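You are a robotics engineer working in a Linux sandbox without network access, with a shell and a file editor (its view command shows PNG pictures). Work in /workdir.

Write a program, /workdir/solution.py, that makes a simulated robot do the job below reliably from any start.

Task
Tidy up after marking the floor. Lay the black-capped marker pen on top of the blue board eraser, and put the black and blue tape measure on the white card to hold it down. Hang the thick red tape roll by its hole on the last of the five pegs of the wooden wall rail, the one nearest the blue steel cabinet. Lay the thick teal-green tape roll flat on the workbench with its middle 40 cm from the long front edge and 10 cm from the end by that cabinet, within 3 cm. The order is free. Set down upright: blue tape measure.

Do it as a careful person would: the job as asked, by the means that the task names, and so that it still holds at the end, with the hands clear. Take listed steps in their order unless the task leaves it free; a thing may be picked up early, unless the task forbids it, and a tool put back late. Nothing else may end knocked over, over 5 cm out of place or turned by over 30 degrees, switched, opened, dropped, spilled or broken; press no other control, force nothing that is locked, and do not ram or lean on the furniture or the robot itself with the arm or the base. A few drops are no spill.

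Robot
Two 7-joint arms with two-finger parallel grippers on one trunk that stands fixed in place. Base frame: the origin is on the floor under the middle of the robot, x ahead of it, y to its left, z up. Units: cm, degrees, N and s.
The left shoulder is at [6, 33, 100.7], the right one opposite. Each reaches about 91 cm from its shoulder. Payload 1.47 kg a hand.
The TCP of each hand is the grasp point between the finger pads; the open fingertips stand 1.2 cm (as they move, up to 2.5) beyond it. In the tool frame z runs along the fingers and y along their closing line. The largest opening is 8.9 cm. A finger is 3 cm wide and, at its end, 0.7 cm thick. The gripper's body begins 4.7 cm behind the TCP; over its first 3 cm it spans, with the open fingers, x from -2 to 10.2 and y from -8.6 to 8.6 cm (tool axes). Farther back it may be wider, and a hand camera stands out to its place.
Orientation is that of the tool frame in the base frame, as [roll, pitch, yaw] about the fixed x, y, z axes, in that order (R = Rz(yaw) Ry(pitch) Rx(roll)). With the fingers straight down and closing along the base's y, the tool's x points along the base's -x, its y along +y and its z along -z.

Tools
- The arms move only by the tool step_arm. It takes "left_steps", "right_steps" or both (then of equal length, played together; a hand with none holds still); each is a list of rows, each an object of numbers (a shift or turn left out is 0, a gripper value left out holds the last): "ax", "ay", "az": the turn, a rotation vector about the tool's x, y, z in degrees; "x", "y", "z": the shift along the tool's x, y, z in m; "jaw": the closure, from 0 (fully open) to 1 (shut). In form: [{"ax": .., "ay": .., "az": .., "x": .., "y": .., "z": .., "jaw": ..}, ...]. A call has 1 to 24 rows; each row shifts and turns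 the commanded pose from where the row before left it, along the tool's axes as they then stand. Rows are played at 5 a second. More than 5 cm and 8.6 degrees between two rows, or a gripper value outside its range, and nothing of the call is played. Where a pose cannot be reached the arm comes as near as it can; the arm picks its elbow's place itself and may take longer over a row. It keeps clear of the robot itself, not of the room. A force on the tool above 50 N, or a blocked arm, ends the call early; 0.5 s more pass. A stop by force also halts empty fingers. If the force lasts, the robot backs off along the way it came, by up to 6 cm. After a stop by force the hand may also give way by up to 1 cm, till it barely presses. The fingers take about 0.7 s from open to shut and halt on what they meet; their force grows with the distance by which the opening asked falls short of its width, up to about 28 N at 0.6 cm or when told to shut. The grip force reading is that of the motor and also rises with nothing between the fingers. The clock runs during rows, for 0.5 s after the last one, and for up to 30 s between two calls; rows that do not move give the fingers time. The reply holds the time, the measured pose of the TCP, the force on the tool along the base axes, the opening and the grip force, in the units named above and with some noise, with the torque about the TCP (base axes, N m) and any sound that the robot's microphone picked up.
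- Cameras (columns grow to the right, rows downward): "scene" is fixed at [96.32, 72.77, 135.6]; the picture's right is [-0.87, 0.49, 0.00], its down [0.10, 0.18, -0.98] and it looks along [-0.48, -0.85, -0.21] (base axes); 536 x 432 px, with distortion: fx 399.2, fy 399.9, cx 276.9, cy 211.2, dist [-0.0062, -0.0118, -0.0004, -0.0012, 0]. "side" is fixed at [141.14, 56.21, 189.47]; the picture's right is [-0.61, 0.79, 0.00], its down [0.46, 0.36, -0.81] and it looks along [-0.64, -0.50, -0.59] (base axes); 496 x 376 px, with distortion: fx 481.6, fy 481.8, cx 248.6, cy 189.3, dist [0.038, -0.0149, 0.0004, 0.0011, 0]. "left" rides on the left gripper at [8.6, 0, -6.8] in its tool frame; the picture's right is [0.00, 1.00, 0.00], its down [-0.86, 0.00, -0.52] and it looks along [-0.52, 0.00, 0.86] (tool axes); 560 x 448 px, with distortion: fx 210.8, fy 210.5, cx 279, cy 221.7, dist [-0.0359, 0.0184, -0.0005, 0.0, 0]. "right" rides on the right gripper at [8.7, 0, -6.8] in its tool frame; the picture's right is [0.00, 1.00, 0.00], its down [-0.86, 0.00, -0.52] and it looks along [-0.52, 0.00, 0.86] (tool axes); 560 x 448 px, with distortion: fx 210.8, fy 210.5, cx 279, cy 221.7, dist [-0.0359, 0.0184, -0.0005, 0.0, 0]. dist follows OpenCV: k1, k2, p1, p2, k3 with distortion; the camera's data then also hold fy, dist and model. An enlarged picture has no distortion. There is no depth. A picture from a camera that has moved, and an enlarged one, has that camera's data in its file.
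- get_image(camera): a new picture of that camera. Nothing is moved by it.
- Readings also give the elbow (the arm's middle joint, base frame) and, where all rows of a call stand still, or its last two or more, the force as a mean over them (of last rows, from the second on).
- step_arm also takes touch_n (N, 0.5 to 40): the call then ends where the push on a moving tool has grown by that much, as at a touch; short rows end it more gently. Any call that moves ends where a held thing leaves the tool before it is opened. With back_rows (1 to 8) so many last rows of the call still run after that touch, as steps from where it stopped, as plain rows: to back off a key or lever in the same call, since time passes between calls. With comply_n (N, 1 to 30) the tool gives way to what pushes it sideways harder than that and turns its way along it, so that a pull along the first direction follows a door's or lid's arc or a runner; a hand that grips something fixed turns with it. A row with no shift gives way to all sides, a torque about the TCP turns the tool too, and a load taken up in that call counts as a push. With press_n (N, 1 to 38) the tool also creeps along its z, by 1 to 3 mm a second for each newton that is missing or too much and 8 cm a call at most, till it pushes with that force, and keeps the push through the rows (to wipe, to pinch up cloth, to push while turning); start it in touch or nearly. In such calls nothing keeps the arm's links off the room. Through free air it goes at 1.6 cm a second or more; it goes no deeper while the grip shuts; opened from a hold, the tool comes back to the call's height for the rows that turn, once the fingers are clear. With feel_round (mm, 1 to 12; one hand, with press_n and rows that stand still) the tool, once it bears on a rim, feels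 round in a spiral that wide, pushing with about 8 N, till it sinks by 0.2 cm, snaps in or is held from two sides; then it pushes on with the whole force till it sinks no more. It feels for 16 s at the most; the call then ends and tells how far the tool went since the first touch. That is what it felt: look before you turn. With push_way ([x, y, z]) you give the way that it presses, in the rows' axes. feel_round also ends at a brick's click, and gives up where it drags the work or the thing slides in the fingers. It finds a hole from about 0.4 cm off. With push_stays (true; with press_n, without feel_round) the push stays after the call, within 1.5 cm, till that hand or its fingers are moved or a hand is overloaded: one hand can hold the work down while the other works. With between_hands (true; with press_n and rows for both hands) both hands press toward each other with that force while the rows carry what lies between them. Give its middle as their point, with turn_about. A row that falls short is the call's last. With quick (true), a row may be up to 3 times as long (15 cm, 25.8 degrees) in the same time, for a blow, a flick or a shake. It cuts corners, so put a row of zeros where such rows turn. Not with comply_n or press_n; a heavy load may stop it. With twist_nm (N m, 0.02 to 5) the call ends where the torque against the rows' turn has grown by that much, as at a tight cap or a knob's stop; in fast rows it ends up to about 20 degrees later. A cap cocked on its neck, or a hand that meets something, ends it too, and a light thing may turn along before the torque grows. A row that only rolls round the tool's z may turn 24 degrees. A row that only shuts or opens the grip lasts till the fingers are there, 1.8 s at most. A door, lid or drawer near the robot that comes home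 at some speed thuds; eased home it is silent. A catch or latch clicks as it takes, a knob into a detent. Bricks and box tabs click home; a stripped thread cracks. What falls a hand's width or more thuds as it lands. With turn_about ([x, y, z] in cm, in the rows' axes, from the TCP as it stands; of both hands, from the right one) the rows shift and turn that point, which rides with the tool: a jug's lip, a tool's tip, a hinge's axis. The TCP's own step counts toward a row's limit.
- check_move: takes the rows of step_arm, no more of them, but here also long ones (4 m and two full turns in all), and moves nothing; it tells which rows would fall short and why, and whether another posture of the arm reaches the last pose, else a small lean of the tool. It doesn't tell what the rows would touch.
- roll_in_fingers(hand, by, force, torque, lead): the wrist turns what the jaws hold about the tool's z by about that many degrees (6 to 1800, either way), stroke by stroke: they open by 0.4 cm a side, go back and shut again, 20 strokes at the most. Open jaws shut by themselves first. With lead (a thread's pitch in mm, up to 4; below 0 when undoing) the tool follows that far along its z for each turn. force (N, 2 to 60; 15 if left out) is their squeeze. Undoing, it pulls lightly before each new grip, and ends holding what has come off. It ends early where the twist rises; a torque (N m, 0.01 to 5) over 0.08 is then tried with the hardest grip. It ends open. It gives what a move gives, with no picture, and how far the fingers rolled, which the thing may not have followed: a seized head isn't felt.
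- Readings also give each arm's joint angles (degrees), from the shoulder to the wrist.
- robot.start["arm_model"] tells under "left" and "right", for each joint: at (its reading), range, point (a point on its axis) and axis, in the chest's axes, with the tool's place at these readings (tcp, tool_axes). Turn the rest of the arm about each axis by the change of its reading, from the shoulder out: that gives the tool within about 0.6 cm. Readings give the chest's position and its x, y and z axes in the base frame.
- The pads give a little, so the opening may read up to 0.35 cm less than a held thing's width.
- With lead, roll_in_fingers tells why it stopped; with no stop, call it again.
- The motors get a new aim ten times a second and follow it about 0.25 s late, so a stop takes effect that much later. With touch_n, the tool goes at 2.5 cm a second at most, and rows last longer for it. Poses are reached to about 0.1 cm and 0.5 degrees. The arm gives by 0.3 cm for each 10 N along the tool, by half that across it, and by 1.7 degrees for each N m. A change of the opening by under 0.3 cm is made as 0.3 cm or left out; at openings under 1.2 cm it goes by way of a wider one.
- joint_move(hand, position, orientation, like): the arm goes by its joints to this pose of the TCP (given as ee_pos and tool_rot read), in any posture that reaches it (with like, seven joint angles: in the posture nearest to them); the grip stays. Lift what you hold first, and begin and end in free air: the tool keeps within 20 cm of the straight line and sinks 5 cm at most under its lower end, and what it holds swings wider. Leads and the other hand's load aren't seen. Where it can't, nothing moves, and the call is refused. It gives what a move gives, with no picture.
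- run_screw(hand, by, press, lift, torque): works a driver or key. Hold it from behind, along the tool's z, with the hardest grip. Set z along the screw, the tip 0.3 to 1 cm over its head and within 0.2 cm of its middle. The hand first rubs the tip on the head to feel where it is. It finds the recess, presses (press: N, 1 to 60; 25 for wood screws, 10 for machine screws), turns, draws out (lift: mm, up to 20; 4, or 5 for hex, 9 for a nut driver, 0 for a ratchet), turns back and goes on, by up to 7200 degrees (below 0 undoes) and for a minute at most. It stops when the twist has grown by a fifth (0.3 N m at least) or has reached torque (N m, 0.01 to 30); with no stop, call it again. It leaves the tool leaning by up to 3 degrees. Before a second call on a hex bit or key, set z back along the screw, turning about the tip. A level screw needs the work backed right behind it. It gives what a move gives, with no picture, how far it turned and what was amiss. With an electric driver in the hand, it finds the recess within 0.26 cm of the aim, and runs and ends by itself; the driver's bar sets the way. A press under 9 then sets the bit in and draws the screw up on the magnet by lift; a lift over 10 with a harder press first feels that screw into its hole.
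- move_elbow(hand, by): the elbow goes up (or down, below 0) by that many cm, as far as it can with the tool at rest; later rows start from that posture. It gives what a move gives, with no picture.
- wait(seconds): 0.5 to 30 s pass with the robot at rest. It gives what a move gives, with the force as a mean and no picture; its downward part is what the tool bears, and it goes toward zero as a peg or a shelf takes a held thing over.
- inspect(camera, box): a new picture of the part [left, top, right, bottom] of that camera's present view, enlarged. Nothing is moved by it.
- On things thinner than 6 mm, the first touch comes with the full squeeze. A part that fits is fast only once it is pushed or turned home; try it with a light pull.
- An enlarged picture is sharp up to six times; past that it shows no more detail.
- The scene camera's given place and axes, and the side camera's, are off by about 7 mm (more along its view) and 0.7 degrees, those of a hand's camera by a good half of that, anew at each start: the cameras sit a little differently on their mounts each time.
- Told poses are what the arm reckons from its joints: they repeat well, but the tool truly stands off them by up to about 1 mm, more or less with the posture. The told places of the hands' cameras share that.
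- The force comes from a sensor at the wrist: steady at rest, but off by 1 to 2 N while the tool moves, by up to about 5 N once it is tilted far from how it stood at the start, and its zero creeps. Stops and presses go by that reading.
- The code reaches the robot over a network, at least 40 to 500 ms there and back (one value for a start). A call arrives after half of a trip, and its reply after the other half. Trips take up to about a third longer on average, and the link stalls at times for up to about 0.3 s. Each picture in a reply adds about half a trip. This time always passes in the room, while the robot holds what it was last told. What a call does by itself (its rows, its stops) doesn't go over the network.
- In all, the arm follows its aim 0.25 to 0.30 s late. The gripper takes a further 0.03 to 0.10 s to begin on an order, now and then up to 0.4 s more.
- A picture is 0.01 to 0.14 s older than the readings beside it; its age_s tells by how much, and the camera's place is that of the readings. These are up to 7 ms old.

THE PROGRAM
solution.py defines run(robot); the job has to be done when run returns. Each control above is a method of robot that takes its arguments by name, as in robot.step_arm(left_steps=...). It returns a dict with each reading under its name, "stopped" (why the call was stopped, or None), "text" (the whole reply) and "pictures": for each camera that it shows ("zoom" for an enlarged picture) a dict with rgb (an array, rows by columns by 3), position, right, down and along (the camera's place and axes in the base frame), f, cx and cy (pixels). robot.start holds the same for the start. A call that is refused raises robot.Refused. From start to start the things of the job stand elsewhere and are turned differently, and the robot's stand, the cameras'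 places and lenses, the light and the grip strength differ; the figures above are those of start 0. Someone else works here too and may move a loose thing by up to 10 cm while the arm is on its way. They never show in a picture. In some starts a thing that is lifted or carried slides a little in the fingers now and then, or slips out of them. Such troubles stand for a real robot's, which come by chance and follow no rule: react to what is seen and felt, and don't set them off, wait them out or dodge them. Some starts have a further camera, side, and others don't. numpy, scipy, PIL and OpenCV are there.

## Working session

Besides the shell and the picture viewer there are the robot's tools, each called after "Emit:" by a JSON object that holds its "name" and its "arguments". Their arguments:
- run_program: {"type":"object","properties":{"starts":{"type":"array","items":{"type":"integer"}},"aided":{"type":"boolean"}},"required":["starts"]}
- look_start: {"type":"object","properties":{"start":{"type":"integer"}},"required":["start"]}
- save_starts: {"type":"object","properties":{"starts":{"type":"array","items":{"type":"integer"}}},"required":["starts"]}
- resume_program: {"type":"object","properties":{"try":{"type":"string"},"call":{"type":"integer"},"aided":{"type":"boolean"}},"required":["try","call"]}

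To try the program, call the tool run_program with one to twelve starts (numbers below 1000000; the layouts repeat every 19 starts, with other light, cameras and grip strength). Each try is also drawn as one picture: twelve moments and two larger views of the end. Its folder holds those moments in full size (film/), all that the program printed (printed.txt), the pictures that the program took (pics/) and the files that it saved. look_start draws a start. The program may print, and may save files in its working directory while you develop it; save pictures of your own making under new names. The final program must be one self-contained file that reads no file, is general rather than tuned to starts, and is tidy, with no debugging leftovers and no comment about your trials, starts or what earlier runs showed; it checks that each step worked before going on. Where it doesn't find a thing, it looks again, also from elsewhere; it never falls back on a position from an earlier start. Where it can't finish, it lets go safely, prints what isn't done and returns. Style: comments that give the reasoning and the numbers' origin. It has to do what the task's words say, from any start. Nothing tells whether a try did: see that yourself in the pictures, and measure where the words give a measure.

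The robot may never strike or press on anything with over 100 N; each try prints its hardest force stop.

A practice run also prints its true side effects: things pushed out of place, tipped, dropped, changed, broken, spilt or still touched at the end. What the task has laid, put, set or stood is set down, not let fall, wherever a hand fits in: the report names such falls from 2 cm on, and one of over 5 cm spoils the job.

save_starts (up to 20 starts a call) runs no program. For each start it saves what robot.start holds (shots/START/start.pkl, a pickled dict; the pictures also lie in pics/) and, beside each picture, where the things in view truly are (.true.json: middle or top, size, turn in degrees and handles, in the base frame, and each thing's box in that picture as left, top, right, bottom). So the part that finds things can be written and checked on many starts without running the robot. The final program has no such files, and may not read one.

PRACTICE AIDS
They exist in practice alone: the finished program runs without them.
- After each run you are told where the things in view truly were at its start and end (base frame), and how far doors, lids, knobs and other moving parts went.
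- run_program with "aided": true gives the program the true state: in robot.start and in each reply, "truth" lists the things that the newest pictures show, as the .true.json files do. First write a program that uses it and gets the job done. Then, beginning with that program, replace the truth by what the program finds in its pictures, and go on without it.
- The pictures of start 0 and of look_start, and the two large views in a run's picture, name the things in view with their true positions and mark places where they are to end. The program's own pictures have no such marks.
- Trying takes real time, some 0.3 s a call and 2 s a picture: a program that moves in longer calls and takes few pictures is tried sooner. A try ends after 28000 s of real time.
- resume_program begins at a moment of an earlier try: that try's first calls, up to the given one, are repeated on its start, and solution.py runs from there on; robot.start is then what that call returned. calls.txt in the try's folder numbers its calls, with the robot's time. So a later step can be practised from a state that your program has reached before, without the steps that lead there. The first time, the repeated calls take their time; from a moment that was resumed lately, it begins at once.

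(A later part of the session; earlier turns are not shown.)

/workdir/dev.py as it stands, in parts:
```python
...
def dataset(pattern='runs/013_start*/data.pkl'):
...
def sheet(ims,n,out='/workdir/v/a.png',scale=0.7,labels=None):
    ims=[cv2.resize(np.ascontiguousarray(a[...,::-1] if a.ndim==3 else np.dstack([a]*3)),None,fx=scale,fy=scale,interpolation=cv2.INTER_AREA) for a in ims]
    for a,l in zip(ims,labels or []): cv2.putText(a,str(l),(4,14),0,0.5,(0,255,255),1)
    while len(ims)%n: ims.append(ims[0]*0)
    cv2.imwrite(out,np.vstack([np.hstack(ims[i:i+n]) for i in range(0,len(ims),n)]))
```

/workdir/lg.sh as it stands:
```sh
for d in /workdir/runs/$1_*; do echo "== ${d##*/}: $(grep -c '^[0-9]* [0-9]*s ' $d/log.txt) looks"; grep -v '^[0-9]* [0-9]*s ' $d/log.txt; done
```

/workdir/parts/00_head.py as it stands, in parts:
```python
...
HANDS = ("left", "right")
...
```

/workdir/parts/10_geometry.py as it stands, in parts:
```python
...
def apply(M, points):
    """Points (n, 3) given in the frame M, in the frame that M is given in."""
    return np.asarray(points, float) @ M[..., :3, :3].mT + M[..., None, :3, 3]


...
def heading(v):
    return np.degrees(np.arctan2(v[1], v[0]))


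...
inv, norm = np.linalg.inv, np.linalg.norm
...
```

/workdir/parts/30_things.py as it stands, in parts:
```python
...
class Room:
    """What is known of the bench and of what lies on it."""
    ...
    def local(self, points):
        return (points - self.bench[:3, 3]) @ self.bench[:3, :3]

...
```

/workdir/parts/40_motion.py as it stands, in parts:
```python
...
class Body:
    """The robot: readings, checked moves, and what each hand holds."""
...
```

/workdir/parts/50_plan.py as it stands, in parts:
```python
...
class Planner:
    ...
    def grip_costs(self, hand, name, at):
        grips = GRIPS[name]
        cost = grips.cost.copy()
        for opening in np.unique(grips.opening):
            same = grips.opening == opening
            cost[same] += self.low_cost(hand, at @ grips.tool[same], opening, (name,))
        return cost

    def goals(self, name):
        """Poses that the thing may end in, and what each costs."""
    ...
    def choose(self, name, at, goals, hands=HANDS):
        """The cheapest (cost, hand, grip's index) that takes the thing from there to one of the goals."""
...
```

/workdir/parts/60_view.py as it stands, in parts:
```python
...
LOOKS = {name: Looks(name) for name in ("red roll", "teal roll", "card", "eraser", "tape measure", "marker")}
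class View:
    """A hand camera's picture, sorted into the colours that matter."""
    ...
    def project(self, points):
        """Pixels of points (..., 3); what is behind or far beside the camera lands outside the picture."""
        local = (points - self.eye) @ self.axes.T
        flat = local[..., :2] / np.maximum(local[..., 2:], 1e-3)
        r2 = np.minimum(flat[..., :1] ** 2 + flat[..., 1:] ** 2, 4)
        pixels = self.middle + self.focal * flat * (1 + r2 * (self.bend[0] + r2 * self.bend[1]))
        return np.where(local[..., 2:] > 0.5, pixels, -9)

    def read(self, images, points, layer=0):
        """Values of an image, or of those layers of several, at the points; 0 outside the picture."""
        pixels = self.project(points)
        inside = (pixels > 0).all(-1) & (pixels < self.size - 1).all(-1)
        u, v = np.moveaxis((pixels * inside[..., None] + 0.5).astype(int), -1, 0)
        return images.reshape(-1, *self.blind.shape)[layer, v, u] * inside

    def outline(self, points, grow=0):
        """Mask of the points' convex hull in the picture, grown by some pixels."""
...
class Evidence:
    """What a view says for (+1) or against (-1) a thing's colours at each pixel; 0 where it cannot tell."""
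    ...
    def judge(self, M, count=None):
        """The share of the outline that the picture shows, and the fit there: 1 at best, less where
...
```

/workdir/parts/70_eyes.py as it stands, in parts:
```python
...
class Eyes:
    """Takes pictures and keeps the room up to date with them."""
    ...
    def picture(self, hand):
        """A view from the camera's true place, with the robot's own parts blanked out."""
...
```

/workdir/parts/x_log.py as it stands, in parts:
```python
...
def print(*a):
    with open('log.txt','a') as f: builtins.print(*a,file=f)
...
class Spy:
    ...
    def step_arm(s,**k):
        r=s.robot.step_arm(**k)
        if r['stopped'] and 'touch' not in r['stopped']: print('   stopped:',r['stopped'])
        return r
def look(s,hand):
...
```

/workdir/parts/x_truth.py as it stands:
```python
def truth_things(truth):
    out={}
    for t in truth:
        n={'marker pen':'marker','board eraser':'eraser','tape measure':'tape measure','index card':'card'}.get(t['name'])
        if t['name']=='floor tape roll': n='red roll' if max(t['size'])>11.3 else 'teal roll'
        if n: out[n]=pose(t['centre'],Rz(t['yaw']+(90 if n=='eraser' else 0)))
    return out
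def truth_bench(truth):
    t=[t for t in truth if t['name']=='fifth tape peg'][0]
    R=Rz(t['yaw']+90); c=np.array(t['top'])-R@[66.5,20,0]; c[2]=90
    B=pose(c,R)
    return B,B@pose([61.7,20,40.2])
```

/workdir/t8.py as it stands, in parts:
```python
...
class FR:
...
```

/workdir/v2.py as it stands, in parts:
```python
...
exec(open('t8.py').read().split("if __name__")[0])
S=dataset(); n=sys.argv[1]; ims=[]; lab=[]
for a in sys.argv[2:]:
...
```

Emit:
{"name": "run_program", "arguments": {"starts": [39,40,41,42,43,44], "aided": true}}

```text
start 39: the program ran to its end; ended at 227 s after 113 calls; force stops 0; side effects: none; picture: runs/014_start39/film.png
truly, at the start (base frame, cm): marker pen middle [41.7, 4.1, 90.9], turned -141.0 degrees; board eraser middle [49.8, -14.4, 91.5], turned -173.0 degrees; tape measure middle [59.6, -9.0, 93.3], turned 110.0 degrees; index card middle [71.1, 4.1, 90.1], turned 104.0 degrees; floor tape roll middle [68.2, -20.1, 92.5], turned 122.0 degrees; fifth tape peg top [89.4, -32.9, 130.6], turned -135.0 degrees; floor tape roll middle [55.3, 13.4, 92.5], turned 26.0 degrees
truly, at the end (base frame, cm): marker pen middle [49.6, -14.0, 93.9], turned -82.0 degrees; board eraser middle [49.8, -14.4, 91.5], turned -173.0 degrees; tape measure middle [71.0, 4.2, 93.6], turned 119.0 degrees; index card middle [71.1, 4.1, 90.1], turned 104.0 degrees; floor tape roll middle [88.6, -32.1, 126.9], turned 48.0 degrees; fifth tape peg top [89.4, -32.9, 130.6], turned -135.0 degrees; floor tape roll middle [62.9, -21.1, 92.5], turned 14.0 degrees; lid middle [51.6, -70.0, 108.3], turned 135.0 degrees; first aid cabinet door middle [40.0, -74.1, 148.0], turned to 0.0 degrees (shut 0.0, open 105.0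); rubber stamp middle [44.5, -37.5, 93.8], turned -135.0 degrees; drink bottle middle [51.6, -70.0, 99.4], turned 135.0 degrees
truly, parts that move: first aid cabinet door turns from 0 (shut) to 105 (open) degrees: 0 at the start, 0 to 0 on the way, 0 at the end; top drawer slides from 0 (shut) to 455 (open) mm: 0 at the start, 0 to 0 on the way, 0 at the end

start 40: the program ran to its end; ended at 214 s after 88 calls; force stops 0; side effects: none; picture: runs/014_start40/film.png
truly, at the start (base frame, cm): marker pen middle [26.4, 25.0, 90.9], turned -101.0 degrees; board eraser middle [34.5, 30.2, 91.5], turned -6.0 degrees; tape measure middle [46.7, 34.0, 93.3], turned 117.0 degrees; index card middle [45.7, 53.6, 90.1], turned 128.0 degrees; floor tape roll middle [63.3, 32.6, 92.5], turned 61.0 degrees; fifth tape peg top [86.5, 40.0, 130.6], turned -90.0 degrees; floor tape roll middle [27.8, 45.1, 92.5], turned 13.0 degrees; workbench top top [70.0, 132.5, 90.0], turned -180.0 degrees
truly, at the end (base frame, cm): marker pen middle [34.6, 30.5, 93.9], turned -95.0 degrees; board eraser middle [34.5, 30.2, 91.5], turned -6.0 degrees; tape measure middle [46.7, 34.0, 93.3], turned 117.0 degrees; index card middle [45.7, 53.6, 90.1], turned 128.0 degrees; floor tape roll middle [85.4, 40.1, 127.0], turned 88.0 degrees; fifth tape peg top [86.5, 40.0, 130.6], turned -90.0 degrees; floor tape roll middle [59.7, 29.2, 92.5], turned -77.0 degrees; workbench top top [70.0, 132.5, 90.0], turned -180.0 degrees
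truly, parts that move: first aid cabinet door turns from 0 (shut) to 105 (open) degrees: 0 at the start, 0 to 0 on the way, 0 at the end; equipment cleaner bottle trigger turns from 0 (shut) to 20 (open) degrees: -0 at the start, -0 to -0 on the way, -0 at the end

start 41: the program ran to its end; ended at 656 s after 453 calls; force stops 0; side effects: none; picture: runs/014_start41/film.png
truly, at the start (base frame, cm): marker pen middle [36.5, 2.4, 90.9], turned -130.0 degrees; board eraser middle [52.0, 1.2, 91.5], turned 16.0 degrees; tape measure middle [50.4, -14.2, 93.3], turned -160.0 degrees; index card middle [69.6, 5.8, 90.1], turned -50.0 degrees; floor tape roll middle [70.1, -14.7, 92.5], turned 176.0 degrees; fifth tape peg top [89.4, -32.9, 130.6], turned -135.0 degrees; floor tape roll middle [55.8, 19.7, 92.5], turned 57.0 degrees; workbench top top [143.2, 44.2, 90.0], turned 135.0 degrees
truly, at the end (base frame, cm): marker pen middle [52.3, 1.1, 93.9], turned -74.0 degrees; board eraser middle [52.0, 1.2, 91.5], turned 16.0 degrees; tape measure middle [70.0, 5.9, 93.6], turned 175.0 degrees; index card middle [69.6, 5.8, 90.1], turned -50.0 degrees; floor tape roll middle [70.1, -14.7, 92.5], turned 176.0 degrees; fifth tape peg top [89.4, -32.9, 130.6], turned -135.0 degrees; floor tape roll middle [58.2, 18.0, 92.5], turned 52.0 degrees; lid middle [51.6, -70.0, 108.3], turned 135.0 degrees; first aid cabinet door middle [40.0, -74.1, 148.0], turned to 0.0 degrees (shut 0.0, open 105.0); rubber stamp middle [44.5, -37.5, 93.8], turned -135.0 degrees; drink bottle middle [51.6, -70.0, 99.4], turned 135.0 degrees
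truly, parts that move: first aid cabinet door turns from 0 (shut) to 105 (open) degrees: 0 at the start, 0 to 0 on the way, 0 at the end; equipment cleaner bottle trigger turns from 0 (shut) to 20 (open) degrees: -0 at the start, -0 to -0 on the way, -0 at the end; top drawer slides from 0 (shut) to 455 (open) mm: 0 at the start, 0 to 0 on the way, 0 at the end; second drawer slides from 0 (shut) to 455 (open) mm: 0 at the start, 0 to 0 on the way, 0 at the end

start 42: the program ran to its end; ended at 205 s after 106 calls; force stops 0; side effects: none; picture: runs/014_start42/film.png
truly, at the start (base frame, cm): marker pen middle [32.5, -5.3, 90.9], turned -54.0 degrees; board eraser middle [44.8, -16.3, 91.5], turned -136.0 degrees; tape measure middle [56.0, -11.3, 93.3], turned -77.0 degrees; index card middle [73.4, -16.4, 90.1], turned -120.0 degrees; floor tape roll middle [58.4, -28.6, 92.5], turned -78.0 degrees; fifth tape peg top [85.9, -36.4, 130.6], turned -135.0 degrees; floor tape roll middle [43.8, 6.2, 92.5], turned 141.0 degrees; workbench top top [139.7, 40.7, 90.0], turned 135.0 degrees
truly, at the end (base frame, cm): marker pen middle [44.8, -16.7, 93.9], turned -47.0 degrees; board eraser middle [44.8, -16.3, 91.5], turned -136.0 degrees; tape measure middle [73.0, -16.3, 93.6], turned -45.0 degrees; index card middle [73.4, -16.4, 90.1], turned -120.0 degrees; floor tape roll middle [85.2, -35.7, 127.0], turned 44.0 degrees; fifth tape peg top [85.9, -36.4, 130.6], turned -135.0 degrees; floor tape roll middle [59.3, -24.5, 92.5], turned 99.0 degrees; lid middle [48.1, -73.5, 108.3], turned 135.0 degrees; rubber stamp middle [41.0, -41.0, 93.8], turned -135.0 degrees; first aid cabinet door middle [36.5, -77.6, 148.0],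 turned to 0.0 degrees (shut 0.0, open 105.0); drink bottle middle [48.1, -73.5, 99.4], turned 135.0 degrees
truly, parts that move: first aid cabinet door turns from 0 (shut) to 105 (open) degrees: 0 at the start, 0 to 0 on the way, 0 at the end; equipment cleaner bottle trigger turns from 0 (shut) to 20 (open) degrees: -0 at the start, -0 to -0 on the way, -0 at the end; top drawer slides from 0 (shut) to 455 (open) mm: 0 at the start, 0 to 0 on the way, 0 at the end; second drawer slides from 0 (shut) to 455 (open) mm: 0 at the start, 0 to 0 on the way, 0 at the end

start 43: the program ran to its end; ended at 213 s after 101 calls; force stops 0; side effects: none; picture: runs/014_start43/film.png
truly, at the start (base frame, cm): marker pen middle [39.2, 2.8, 90.9], turned -27.0 degrees; board eraser middle [47.4, -10.7, 91.5], turned 35.0 degrees; tape measure middle [69.1, -12.2, 93.3], turned -21.0 degrees; index card middle [78.8, -6.3, 90.1], turned -25.0 degrees; floor tape roll middle [63.4, -26.8, 92.5], turned -8.0 degrees; fifth tape peg top [85.9, -36.4, 130.6], turned -135.0 degrees; floor tape roll middle [52.0, 9.1, 92.5], turned -129.0 degrees
truly, at the end (base frame, cm): marker pen middle [47.1, -11.7, 93.9], turned -61.0 degrees; board eraser middle [47.4, -10.7, 91.5], turned 35.0 degrees; tape measure middle [78.8, -6.3, 93.6], turned 5.0 degrees; index card middle [78.8, -6.3, 90.1], turned -25.0 degrees; floor tape roll middle [84.9, -35.4, 127.0], turned 4.0 degrees; fifth tape peg top [85.9, -36.4, 130.6], turned -135.0 degrees; floor tape roll middle [60.0, -25.2, 92.5], turned 173.0 degrees; lid middle [48.1, -73.5, 108.3], turned 135.0 degrees; rubber stamp middle [41.0, -41.0, 93.8], turned -135.0 degrees; first aid cabinet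 door middle [36.5, -77.6, 148.0], turned to 0.0 degrees (shut 0.0, open 105.0); drink bottle middle [48.1, -73.5, 99.4], turned 135.0 degrees
truly, parts that move: top drawer slides from 0 (shut) to 455 (open) mm: 0 at the start, 0 to 0 on the way, 0 at the end; second drawer slides from 0 (shut) to 455 (open) mm: 0 at the start, 0 to 0 on the way, 0 at the end; first aid cabinet door turns from 0 (shut) to 105 (open) degrees: 0 at the start, 0 to 0 on the way, 0 at the end

start 44: the program ran to its end; ended at 181 s after 103 calls; force stops 0; side effects: none; picture: runs/014_start44/film.png
truly, at the start (base frame, cm): marker pen middle [35.7, 0.6, 90.9], turned 80.0 degrees; board eraser middle [46.4, -5.2, 91.5], turned 135.0 degrees; tape measure middle [73.1, -9.7, 93.3], turned -89.0 degrees; index card middle [73.8, 9.1, 90.1], turned 109.0 degrees; floor tape roll middle [60.0, -23.5, 92.5], turned -5.0 degrees; fifth tape peg top [89.4, -32.9, 130.6], turned -135.0 degrees; floor tape roll middle [52.3, 8.3, 92.5], turned 133.0 degrees; workbench top top [143.2, 44.2, 90.0], turned 135.0 degrees
truly, at the end (base frame, cm): marker pen middle [46.8, -5.4, 93.9], turned 45.0 degrees; board eraser middle [46.4, -5.2, 91.5], turned 135.0 degrees; tape measure middle [73.9, 9.3, 93.6], turned -130.0 degrees; index card middle [73.8, 9.1, 90.1], turned 109.0 degrees; floor tape roll middle [88.6, -32.0, 127.0], turned -129.0 degrees; fifth tape peg top [89.4, -32.9, 130.6], turned -135.0 degrees; floor tape roll middle [63.1, -20.8, 92.5], turned 102.0 degrees; lid middle [51.6, -70.0, 108.3], turned 135.0 degrees; first aid cabinet door middle [40.0, -74.1, 148.0], turned to 0.0 degrees (shut 0.0, open 105.0); rubber stamp middle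 [44.5, -37.5, 93.8], turned -135.0 degrees; drink bottle middle [51.6, -70.0, 99.4], turned 135.0 degrees
truly, parts that move: first aid cabinet door turns from 0 (shut) to 105 (open) degrees: 0 at the start, 0 to 0 on the way, 0 at the end; top drawer slides from 0 (shut) to 455 (open) mm: 0 at the start, 0 to 0 on the way, 0 at the end; equipment cleaner bottle trigger turns from 0 (shut) to 20 (open) degrees: -0 at the start, -0 to -0 on the way, -0 at the end; second drawer slides from 0 (shut) to 455 (open) mm: 0 at the start, 0 to 0 on the way, 0 at the end
```

```bash
cd /workdir && sh lg.sh 014
```

```text
== 014_start39: 23 looks
   ! marker LOST
   ! marker now at [41.8  4.1 90.9] up 1
   stopped: stopped in row 13 (right hand): the force on the tool changed by as much as was asked; the commanded pose now lies on the row's line, as far along as the tool got
   stopped: stopped in row 9 (left hand): the force on the tool changed by as much as was asked; the commanded pose now lies on the row's line, as far along as the tool got
   ! tape measure ERR [-0.5  0.9  0.7] 4
   stopped: stopped in row 9 (right hand): the force on the tool changed by as much as was asked; the commanded pose now lies on the row's line, as far along as the tool got
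   stopped: stopped in row 14 (right hand): the force on the tool changed by as much as was asked; the commanded pose now lies on the row's line, as far along as the tool got
   ! tape measure ERR [-0.5  0.9  0.7] 4
All four things are in place.
== 014_start40: 25 looks
   ! tape measure ERR [28.2 59.2 -1.7] 62
   stopped: stopped in row 10 (left hand): the force on the tool changed by as much as was asked; the commanded pose now lies on the row's line, as far along as the tool got
   stopped: stopped in row 13 (left hand): the force on the tool changed by as much as was asked; the commanded pose now lies on the row's line, as far along as the tool got
   stopped: stopped in row 14 (right hand): the force on the tool changed by as much as was asked; the commanded pose now lies on the row's line, as far along as the tool got
At 113 s: no grip reaches the tape measure and its goal.
At 125 s: no grip reaches the tape measure and its goal.
At 137 s: no grip reaches the tape measure and its goal.
At 150 s: no grip reaches the tape measure and its goal.
At 162 s: no grip reaches the tape measure and its goal.
At 173 s: no grip reaches the tape measure and its goal.
At 185 s: no grip reaches the tape measure and its goal.
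Not done: tape measure
== 014_start41: 108 looks
   ! red roll LOST 
   ! teal roll LOST 
   ! card LOST 
   ! eraser LOST 
   ! tape measure LOST 
   ! marker LOST
   ! teal roll now at [56.4 19.7 92.5] up 1 
   ! marker now at [37.   2.3 90.9] up 1
   ! red roll now at [ 70.1 -14.5  92.5] up 1 
   ! card now at [69.9  6.2 90.1] up 1 
   ! eraser now at [52.1  1.6 91.5] up 1 
   ! tape measure now at [ 50.3 -14.   93.3] up 1
   stopped: stopped in row 14 (left hand): the force on the tool changed by as much as was asked; the commanded pose now lies on the row's line, as far along as the tool got
   stopped: stopped in row 12 (right hand): the force on the tool changed by as much as was asked; the commanded pose now lies on the row's line, as far along as the tool got
At 94 s: no grip reaches the red roll and its goal.
At 102 s: no grip reaches the red roll and its goal.
   stopped: stopped in row 12 (left hand): the force on the tool changed by as much as was asked; the commanded pose now lies on the row's line, as far along as the tool got
   stopped: stopped in row 13 (left hand): the force on the tool changed by as much as was asked; the commanded pose now lies on the row's line, as far along as the tool got
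   stopped: stopped in row 14 (left hand): the force on the tool changed by as much as was asked; the commanded pose now lies on the row's line, as far along as the tool got
   stopped: stopped in row 12 (left hand): the force on the tool changed by as much as was asked; the commanded pose now lies on the row's line, as far along as the tool got
   stopped: stopped in row 10 (left hand): the force on the tool changed by as much as was asked; the commanded pose now lies on the row's line, as far along as the tool got
   stopped: stopped in row 13 (left hand): the force on the tool changed by as much as was asked; the commanded pose now lies on the row's line, as far along as the tool got
   stopped: stopped in row 14 (left hand): the force on the tool changed by as much as was asked; the commanded pose now lies on the row's line, as far along as the tool got
   stopped: stopped in row 13 (left hand): the force on the tool changed by as much as was asked; the commanded pose now lies on the row's line, as far along as the tool got
   stopped: stopped in row 13 (left hand): the force on the tool changed by as much as was asked; the commanded pose now lies on the row's line, as far along as the tool got
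   stopped: stopped in row 13 (left hand): the force on the tool changed by as much as was asked; the commanded pose now lies on the row's line, as far along as the tool got
   stopped: stopped in row 12 (left hand): the force on the tool changed by as much as was asked; the commanded pose now lies on the row's line, as far along as the tool got
   stopped: stopped in row 13 (left hand): the force on the tool changed by as much as was asked; the commanded pose now lies on the row's line, as far along as the tool got
   stopped: stopped in row 13 (left hand): the force on the tool changed by as much as was asked; the commanded pose now lies on the row's line, as far along as the tool got
   stopped: stopped in row 14 (left hand): the force on the tool changed by as much as was asked; the commanded pose now lies on the row's line, as far along as the tool got
   stopped: stopped in row 14 (left hand): the force on the tool changed by as much as was asked; the commanded pose now lies on the row's line, as far along as the tool got
   stopped: stopped in row 13 (left hand): the force on the tool changed by as much as was asked; the commanded pose now lies on the row's line, as far along as the tool got
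   stopped: stopped in row 12 (left hand): the force on the tool changed by as much as was asked; the commanded pose now lies on the row's line, as far along as the tool got
   stopped: stopped in row 13 (left hand): the force on the tool changed by as much as was asked; the commanded pose now lies on the row's line, as far along as the tool got
   stopped: stopped in row 13 (left hand): the force on the tool changed by as much as was asked; the commanded pose now lies on the row's line, as far along as the tool got
   stopped: stopped in row 13 (left hand): the force on the tool changed by as much as was asked; the commanded pose now lies on the row's line, as far along as the tool got
   stopped: stopped in row 14 (left hand): the force on the tool changed by as much as was asked; the commanded pose now lies on the row's line, as far along as the tool got
   stopped: stopped in row 12 (left hand): the force on the tool changed by as much as was asked; the commanded pose now lies on the row's line, as far along as the tool got
   stopped: stopped in row 14 (left hand): the force on the tool changed by as much as was asked; the commanded pose now lies on the row's line, as far along as the tool got
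Not done: red roll, teal roll
== 014_start42: 25 looks
   ! red roll LOST 
   ! teal roll LOST 
   ! card LOST 
   ! eraser LOST 
   ! tape measure LOST 
   ! marker LOST
   ! teal roll now at [44.6  5.7 92.5] up 1 
   ! teal roll ERR [ 0.8 -0.5  0. ] 0
   ! red roll now at [ 58.4 -28.2  92.5] up 1 
   ! teal roll now at [43.6  6.9 92.5] up 1 
   ! card now at [ 73.5 -15.9  90.1] up 1 
   ! eraser now at [ 44.8 -16.   91.5] up 1 
   ! tape measure now at [ 55.9 -10.9  93.3] up 1
   ! tape measure ERR [-0.  0.  0.] 10 
   ! marker now at [32.3 -5.  90.9] up 1
   stopped: stopped in row 11 (right hand): the force on the tool changed by as much as was asked; the commanded pose now lies on the row's line, as far along as the tool got
   stopped: stopped in row 13 (right hand): the force on the tool changed by as much as was asked; the commanded pose now lies on the row's line, as far along as the tool got
   stopped: stopped in row 11 (right hand): the force on the tool changed by as much as was asked; the commanded pose now lies on the row's line, as far along as the tool got
   stopped: stopped in row 13 (right hand): the force on the tool changed by as much as was asked; the commanded pose now lies on the row's line, as far along as the tool got
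All four things are in place.
== 014_start43: 22 looks
   ! tape measure ERR [ 0.9 -0.   0. ] 8
   stopped: stopped in row 12 (right hand): the force on the tool changed by as much as was asked; the commanded pose now lies on the row's line, as far along as the tool got
   stopped: stopped in row 14 (right hand): the force on the tool changed by as much as was asked; the commanded pose now lies on the row's line, as far along as the tool got
   stopped: stopped in row 14 (right hand): the force on the tool changed by as much as was asked; the commanded pose now lies on the row's line, as far along as the tool got
   stopped: stopped in row 14 (left hand): the force on the tool changed by as much as was asked; the commanded pose now lies on the row's line, as far along as the tool got
All four things are in place.
== 014_start44: 22 looks
   ! tape measure ERR [-0.2  0.5  0. ] -40
   stopped: stopped in row 11 (right hand): the force on the tool changed by as much as was asked; the commanded pose now lies on the row's line, as far along as the tool got
   stopped: stopped in row 14 (right hand): the force on the tool changed by as much as was asked; the commanded pose now lies on the row's line, as far along as the tool got
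   stopped: stopped in row 12 (right hand): the force on the tool changed by as much as was asked; the commanded pose now lies on the row's line, as far along as the tool got
   stopped: stopped in row 14 (left hand): the force on the tool changed by as much as was asked; the commanded pose now lies on the row's line, as far along as the tool got
All four things are in place.
```

```bash
cd /workdir && sed -i "s/'touch' not in r\['stopped'\]/'as much as was asked' not in r['stopped']/" parts/x_log.py && cat > v3.py <<'E'
import sys
exec(open('dev.py').read())
S=dataset('runs/014_start4[012]/data.pkl'); ims=[]; lab=[]
for s,ks in ((41,(0,1,2)),(42,(0,1,2)),(40,(0,1))):
    st,D=S[s]; B,P=truth_bench(st['truth'])
    o=[]
    for k,d in enumerate(D[:30]):
        L=None if d['bench'] is None else inv(B)@d['bench']; x=None if L is None else (*L[:2,3].round(1).tolist(),round(float(heading(L[:3,0])),1))
        if not o or o[-1][1]!=x: o.append((k,x))
    print(s,o)
    for k in ks:
        d=D[k]; v=View(d['pic']); im=v.rgb.copy()
        if d['bench'] is not None: cv2.polylines(im,[v.project(apply(d['bench'],np.vstack([np.linspace([75,0,0],[0,0,0],20),np.linspace([0,0,0],[0,90,0],20)]))).astype(np.int32)],False,(255,0,255),1)
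        for n,M in d['after'].items(): cv2.drawContours(im,cv2.findContours(v.outline(apply(M,LOOKS[n].points)).astype(np.uint8),0,1)[0],-1,(0,255,255),1)
        ims.append(im); lab.append(f'{s}/{k}')
        if (s,k)==(41,0): W=(v.colour['wood']*255).astype(np.uint8)
sheet(ims+[W],3,scale=0.85,labels=lab)
E
python v3.py
```

```text
41 [(0, None), (2, (-1.7, -0.4, -0.2)), (3, (-1.7, -0.1, -0.2))]
42 [(0, None), (2, (-1.8, -0.9, -0.1)), (3, (-1.4, -0.6, 0.4)), (4, (-0.6, -0.2, 0.1)), (23, (-0.7, -0.2, -0.0))]
40 [(0, (-0.5, -0.0, -0.8)), (1, (-0.4, -0.2, -0.7)), (23, (-0.4, -0.1, -0.4))]
```

View /workdir/v/a.png

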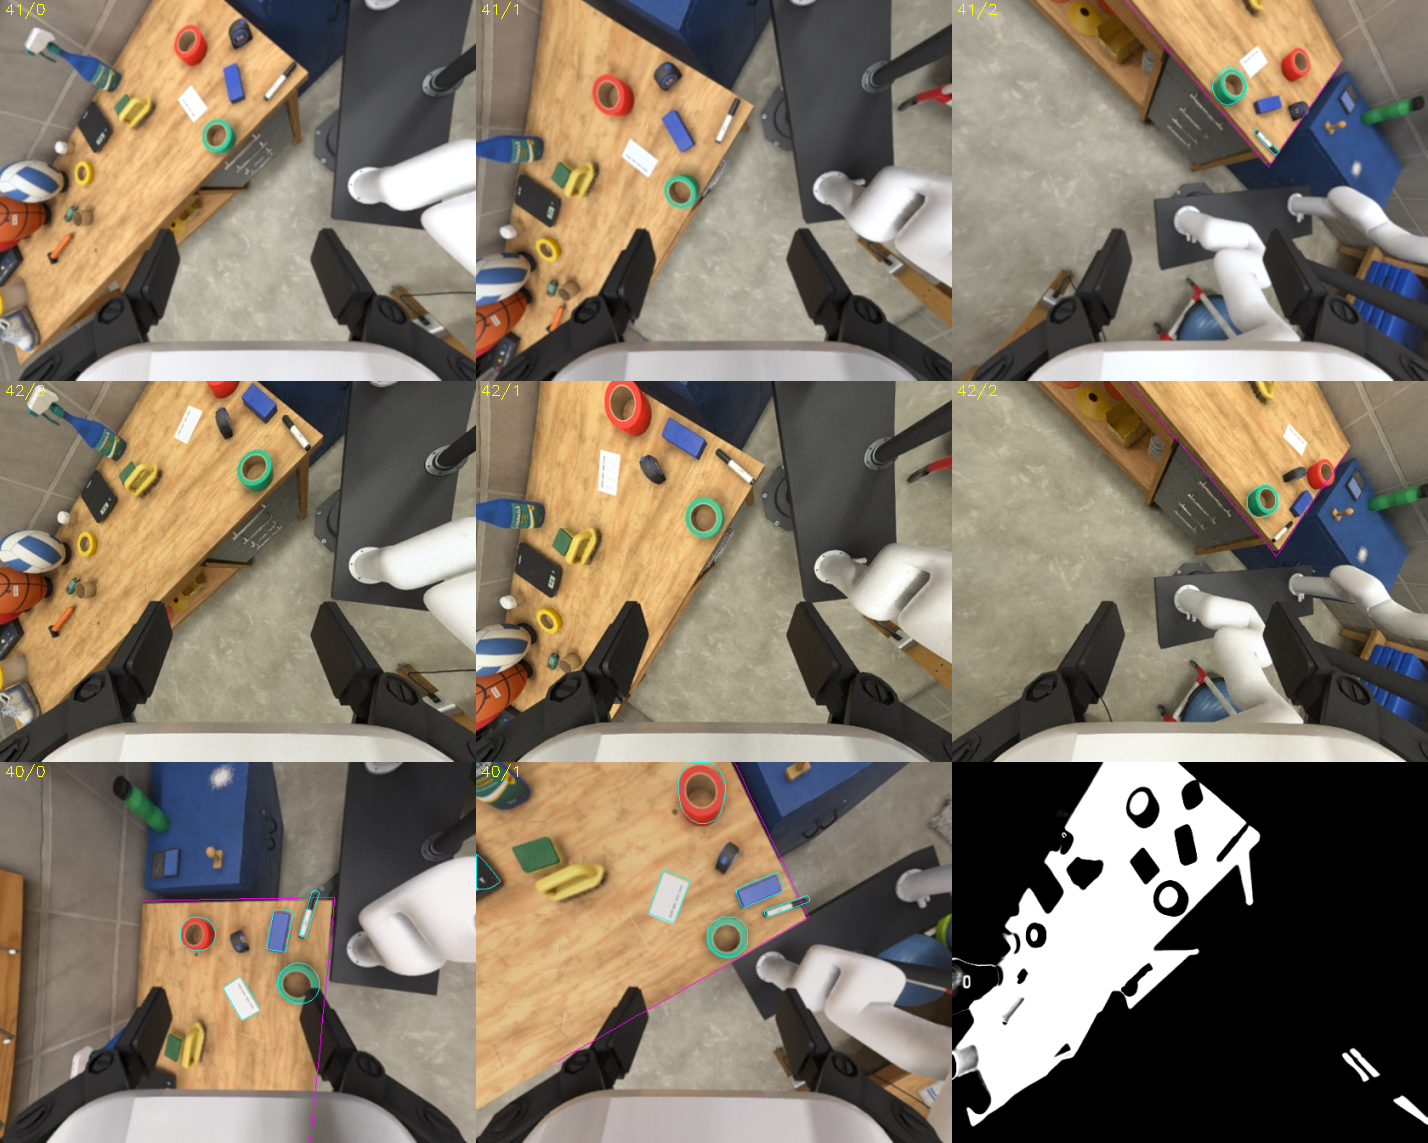

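```bash
cd /workdir && cat > t16.py <<'E'
exec(open('t8.py').read().split("if __name__")[0])
S=dataset('runs/014_start4[01]/data.pkl'); np.set_printoptions(precision=2)
st,D=S[40]; room=Room(); fr=FR(st); body=Body(fr,room); eyes=Eyes(body); TT=truth_things(st['truth'])
for k in (0,1):
    d=D[k]; fr.d=d; body.reading=d['reading']; v=eyes.picture(d['hand']); E=Evidence(v,'tape measure',{},v.blind&False); M=TT['tape measure']
    px=v.project(M[:3,3]).astype(int); print(k,E.judge(M),px,v.rgb[px[1]-4:px[1]+5:4,px[0]].tolist(),v.warmth[px[1]-4:px[1]+5:4,px[0]],'wood',np.percentile(v.warmth[v.colour['wood']>.5],(5,50)),'finger',v.rgb[300,175])
st,D=S[41]; room=Room(); fr=FR(st); body=Body(fr,room); eyes=Eyes(body)
for d in D[:4]: fr.d=d; body.reading=d['reading']; eyes.look(d['hand'])
room.peg=D[8]['peg']; B,P=truth_bench(st['truth']); print((inv(P)@room.peg)[:3,3]); Pl=Planner(body); n='red roll'
print([Pl.grip_costs(h,n,room.things[n]).min() for h in HANDS],Pl.choose(n,room.things[n],Pl.goals(n)))
room.bench=B; print(Pl.choose(n,room.things[n],Pl.goals(n)))
room.peg=P; print(Pl.choose(n,room.things[n],Pl.goals(n)))
E
python t16.py
```

```text
0 (np.float64(1.0), np.float64(0.3923271782760763)) [280 211] [[77, 75, 79], [90, 85, 84], [79, 84, 107]] [-0.01  0.03 -0.14] wood [0.24 0.33] finger [41 37 34]
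1 (np.float64(1.0), np.float64(0.4928107565900527)) [293 112] [[94, 89, 89], [99, 110, 151], [87, 104, 155]] [ 0.02 -0.2  -0.26] wood [0.26 0.31] finger [38 35 33]
[ 0.18  0.05 -0.01]
[np.float64(inf), np.float64(inf)] (inf, None, None)
(inf, None, None)
(inf, None, None)
```

```bash
cd /workdir && cat >> t16.py <<'E'
print(room.local(room.things[n][:3,3]),len(room.clutter))
im=np.zeros((75,110,3),np.uint8); im[eyes.bare]=(160,110,40); im[tuple(room.clutter.astype(int).T)]=255
cv2.imwrite('v/b.png',cv2.resize(im[::-1,::-1,::-1],None,fx=4,fy=4,interpolation=0))
E
python t16.py | tail -1; sed -i "s#S=dataset(); n=sys.argv\[1\]#import os; S=dataset(os.environ.get('DS','runs/013_start*/data.pkl')); n=sys.argv[1]#" v2.py; DS='runs/014_start4[034]/data.pkl' python v2.py "tape measure" 40/0 40/1 43/1 44/0; python -c "
import cv2,numpy as np
a=cv2.imread('v/a.png');b=cv2.imread('v/b.png');cv2.imwrite('v/a.png',np.vstack([a,np.pad(b,((0,0),(0,a.shape[1]-b.shape[1]),(0,0)))]))"
```

```text
[39.86 19.39  2.5 ] 387
```

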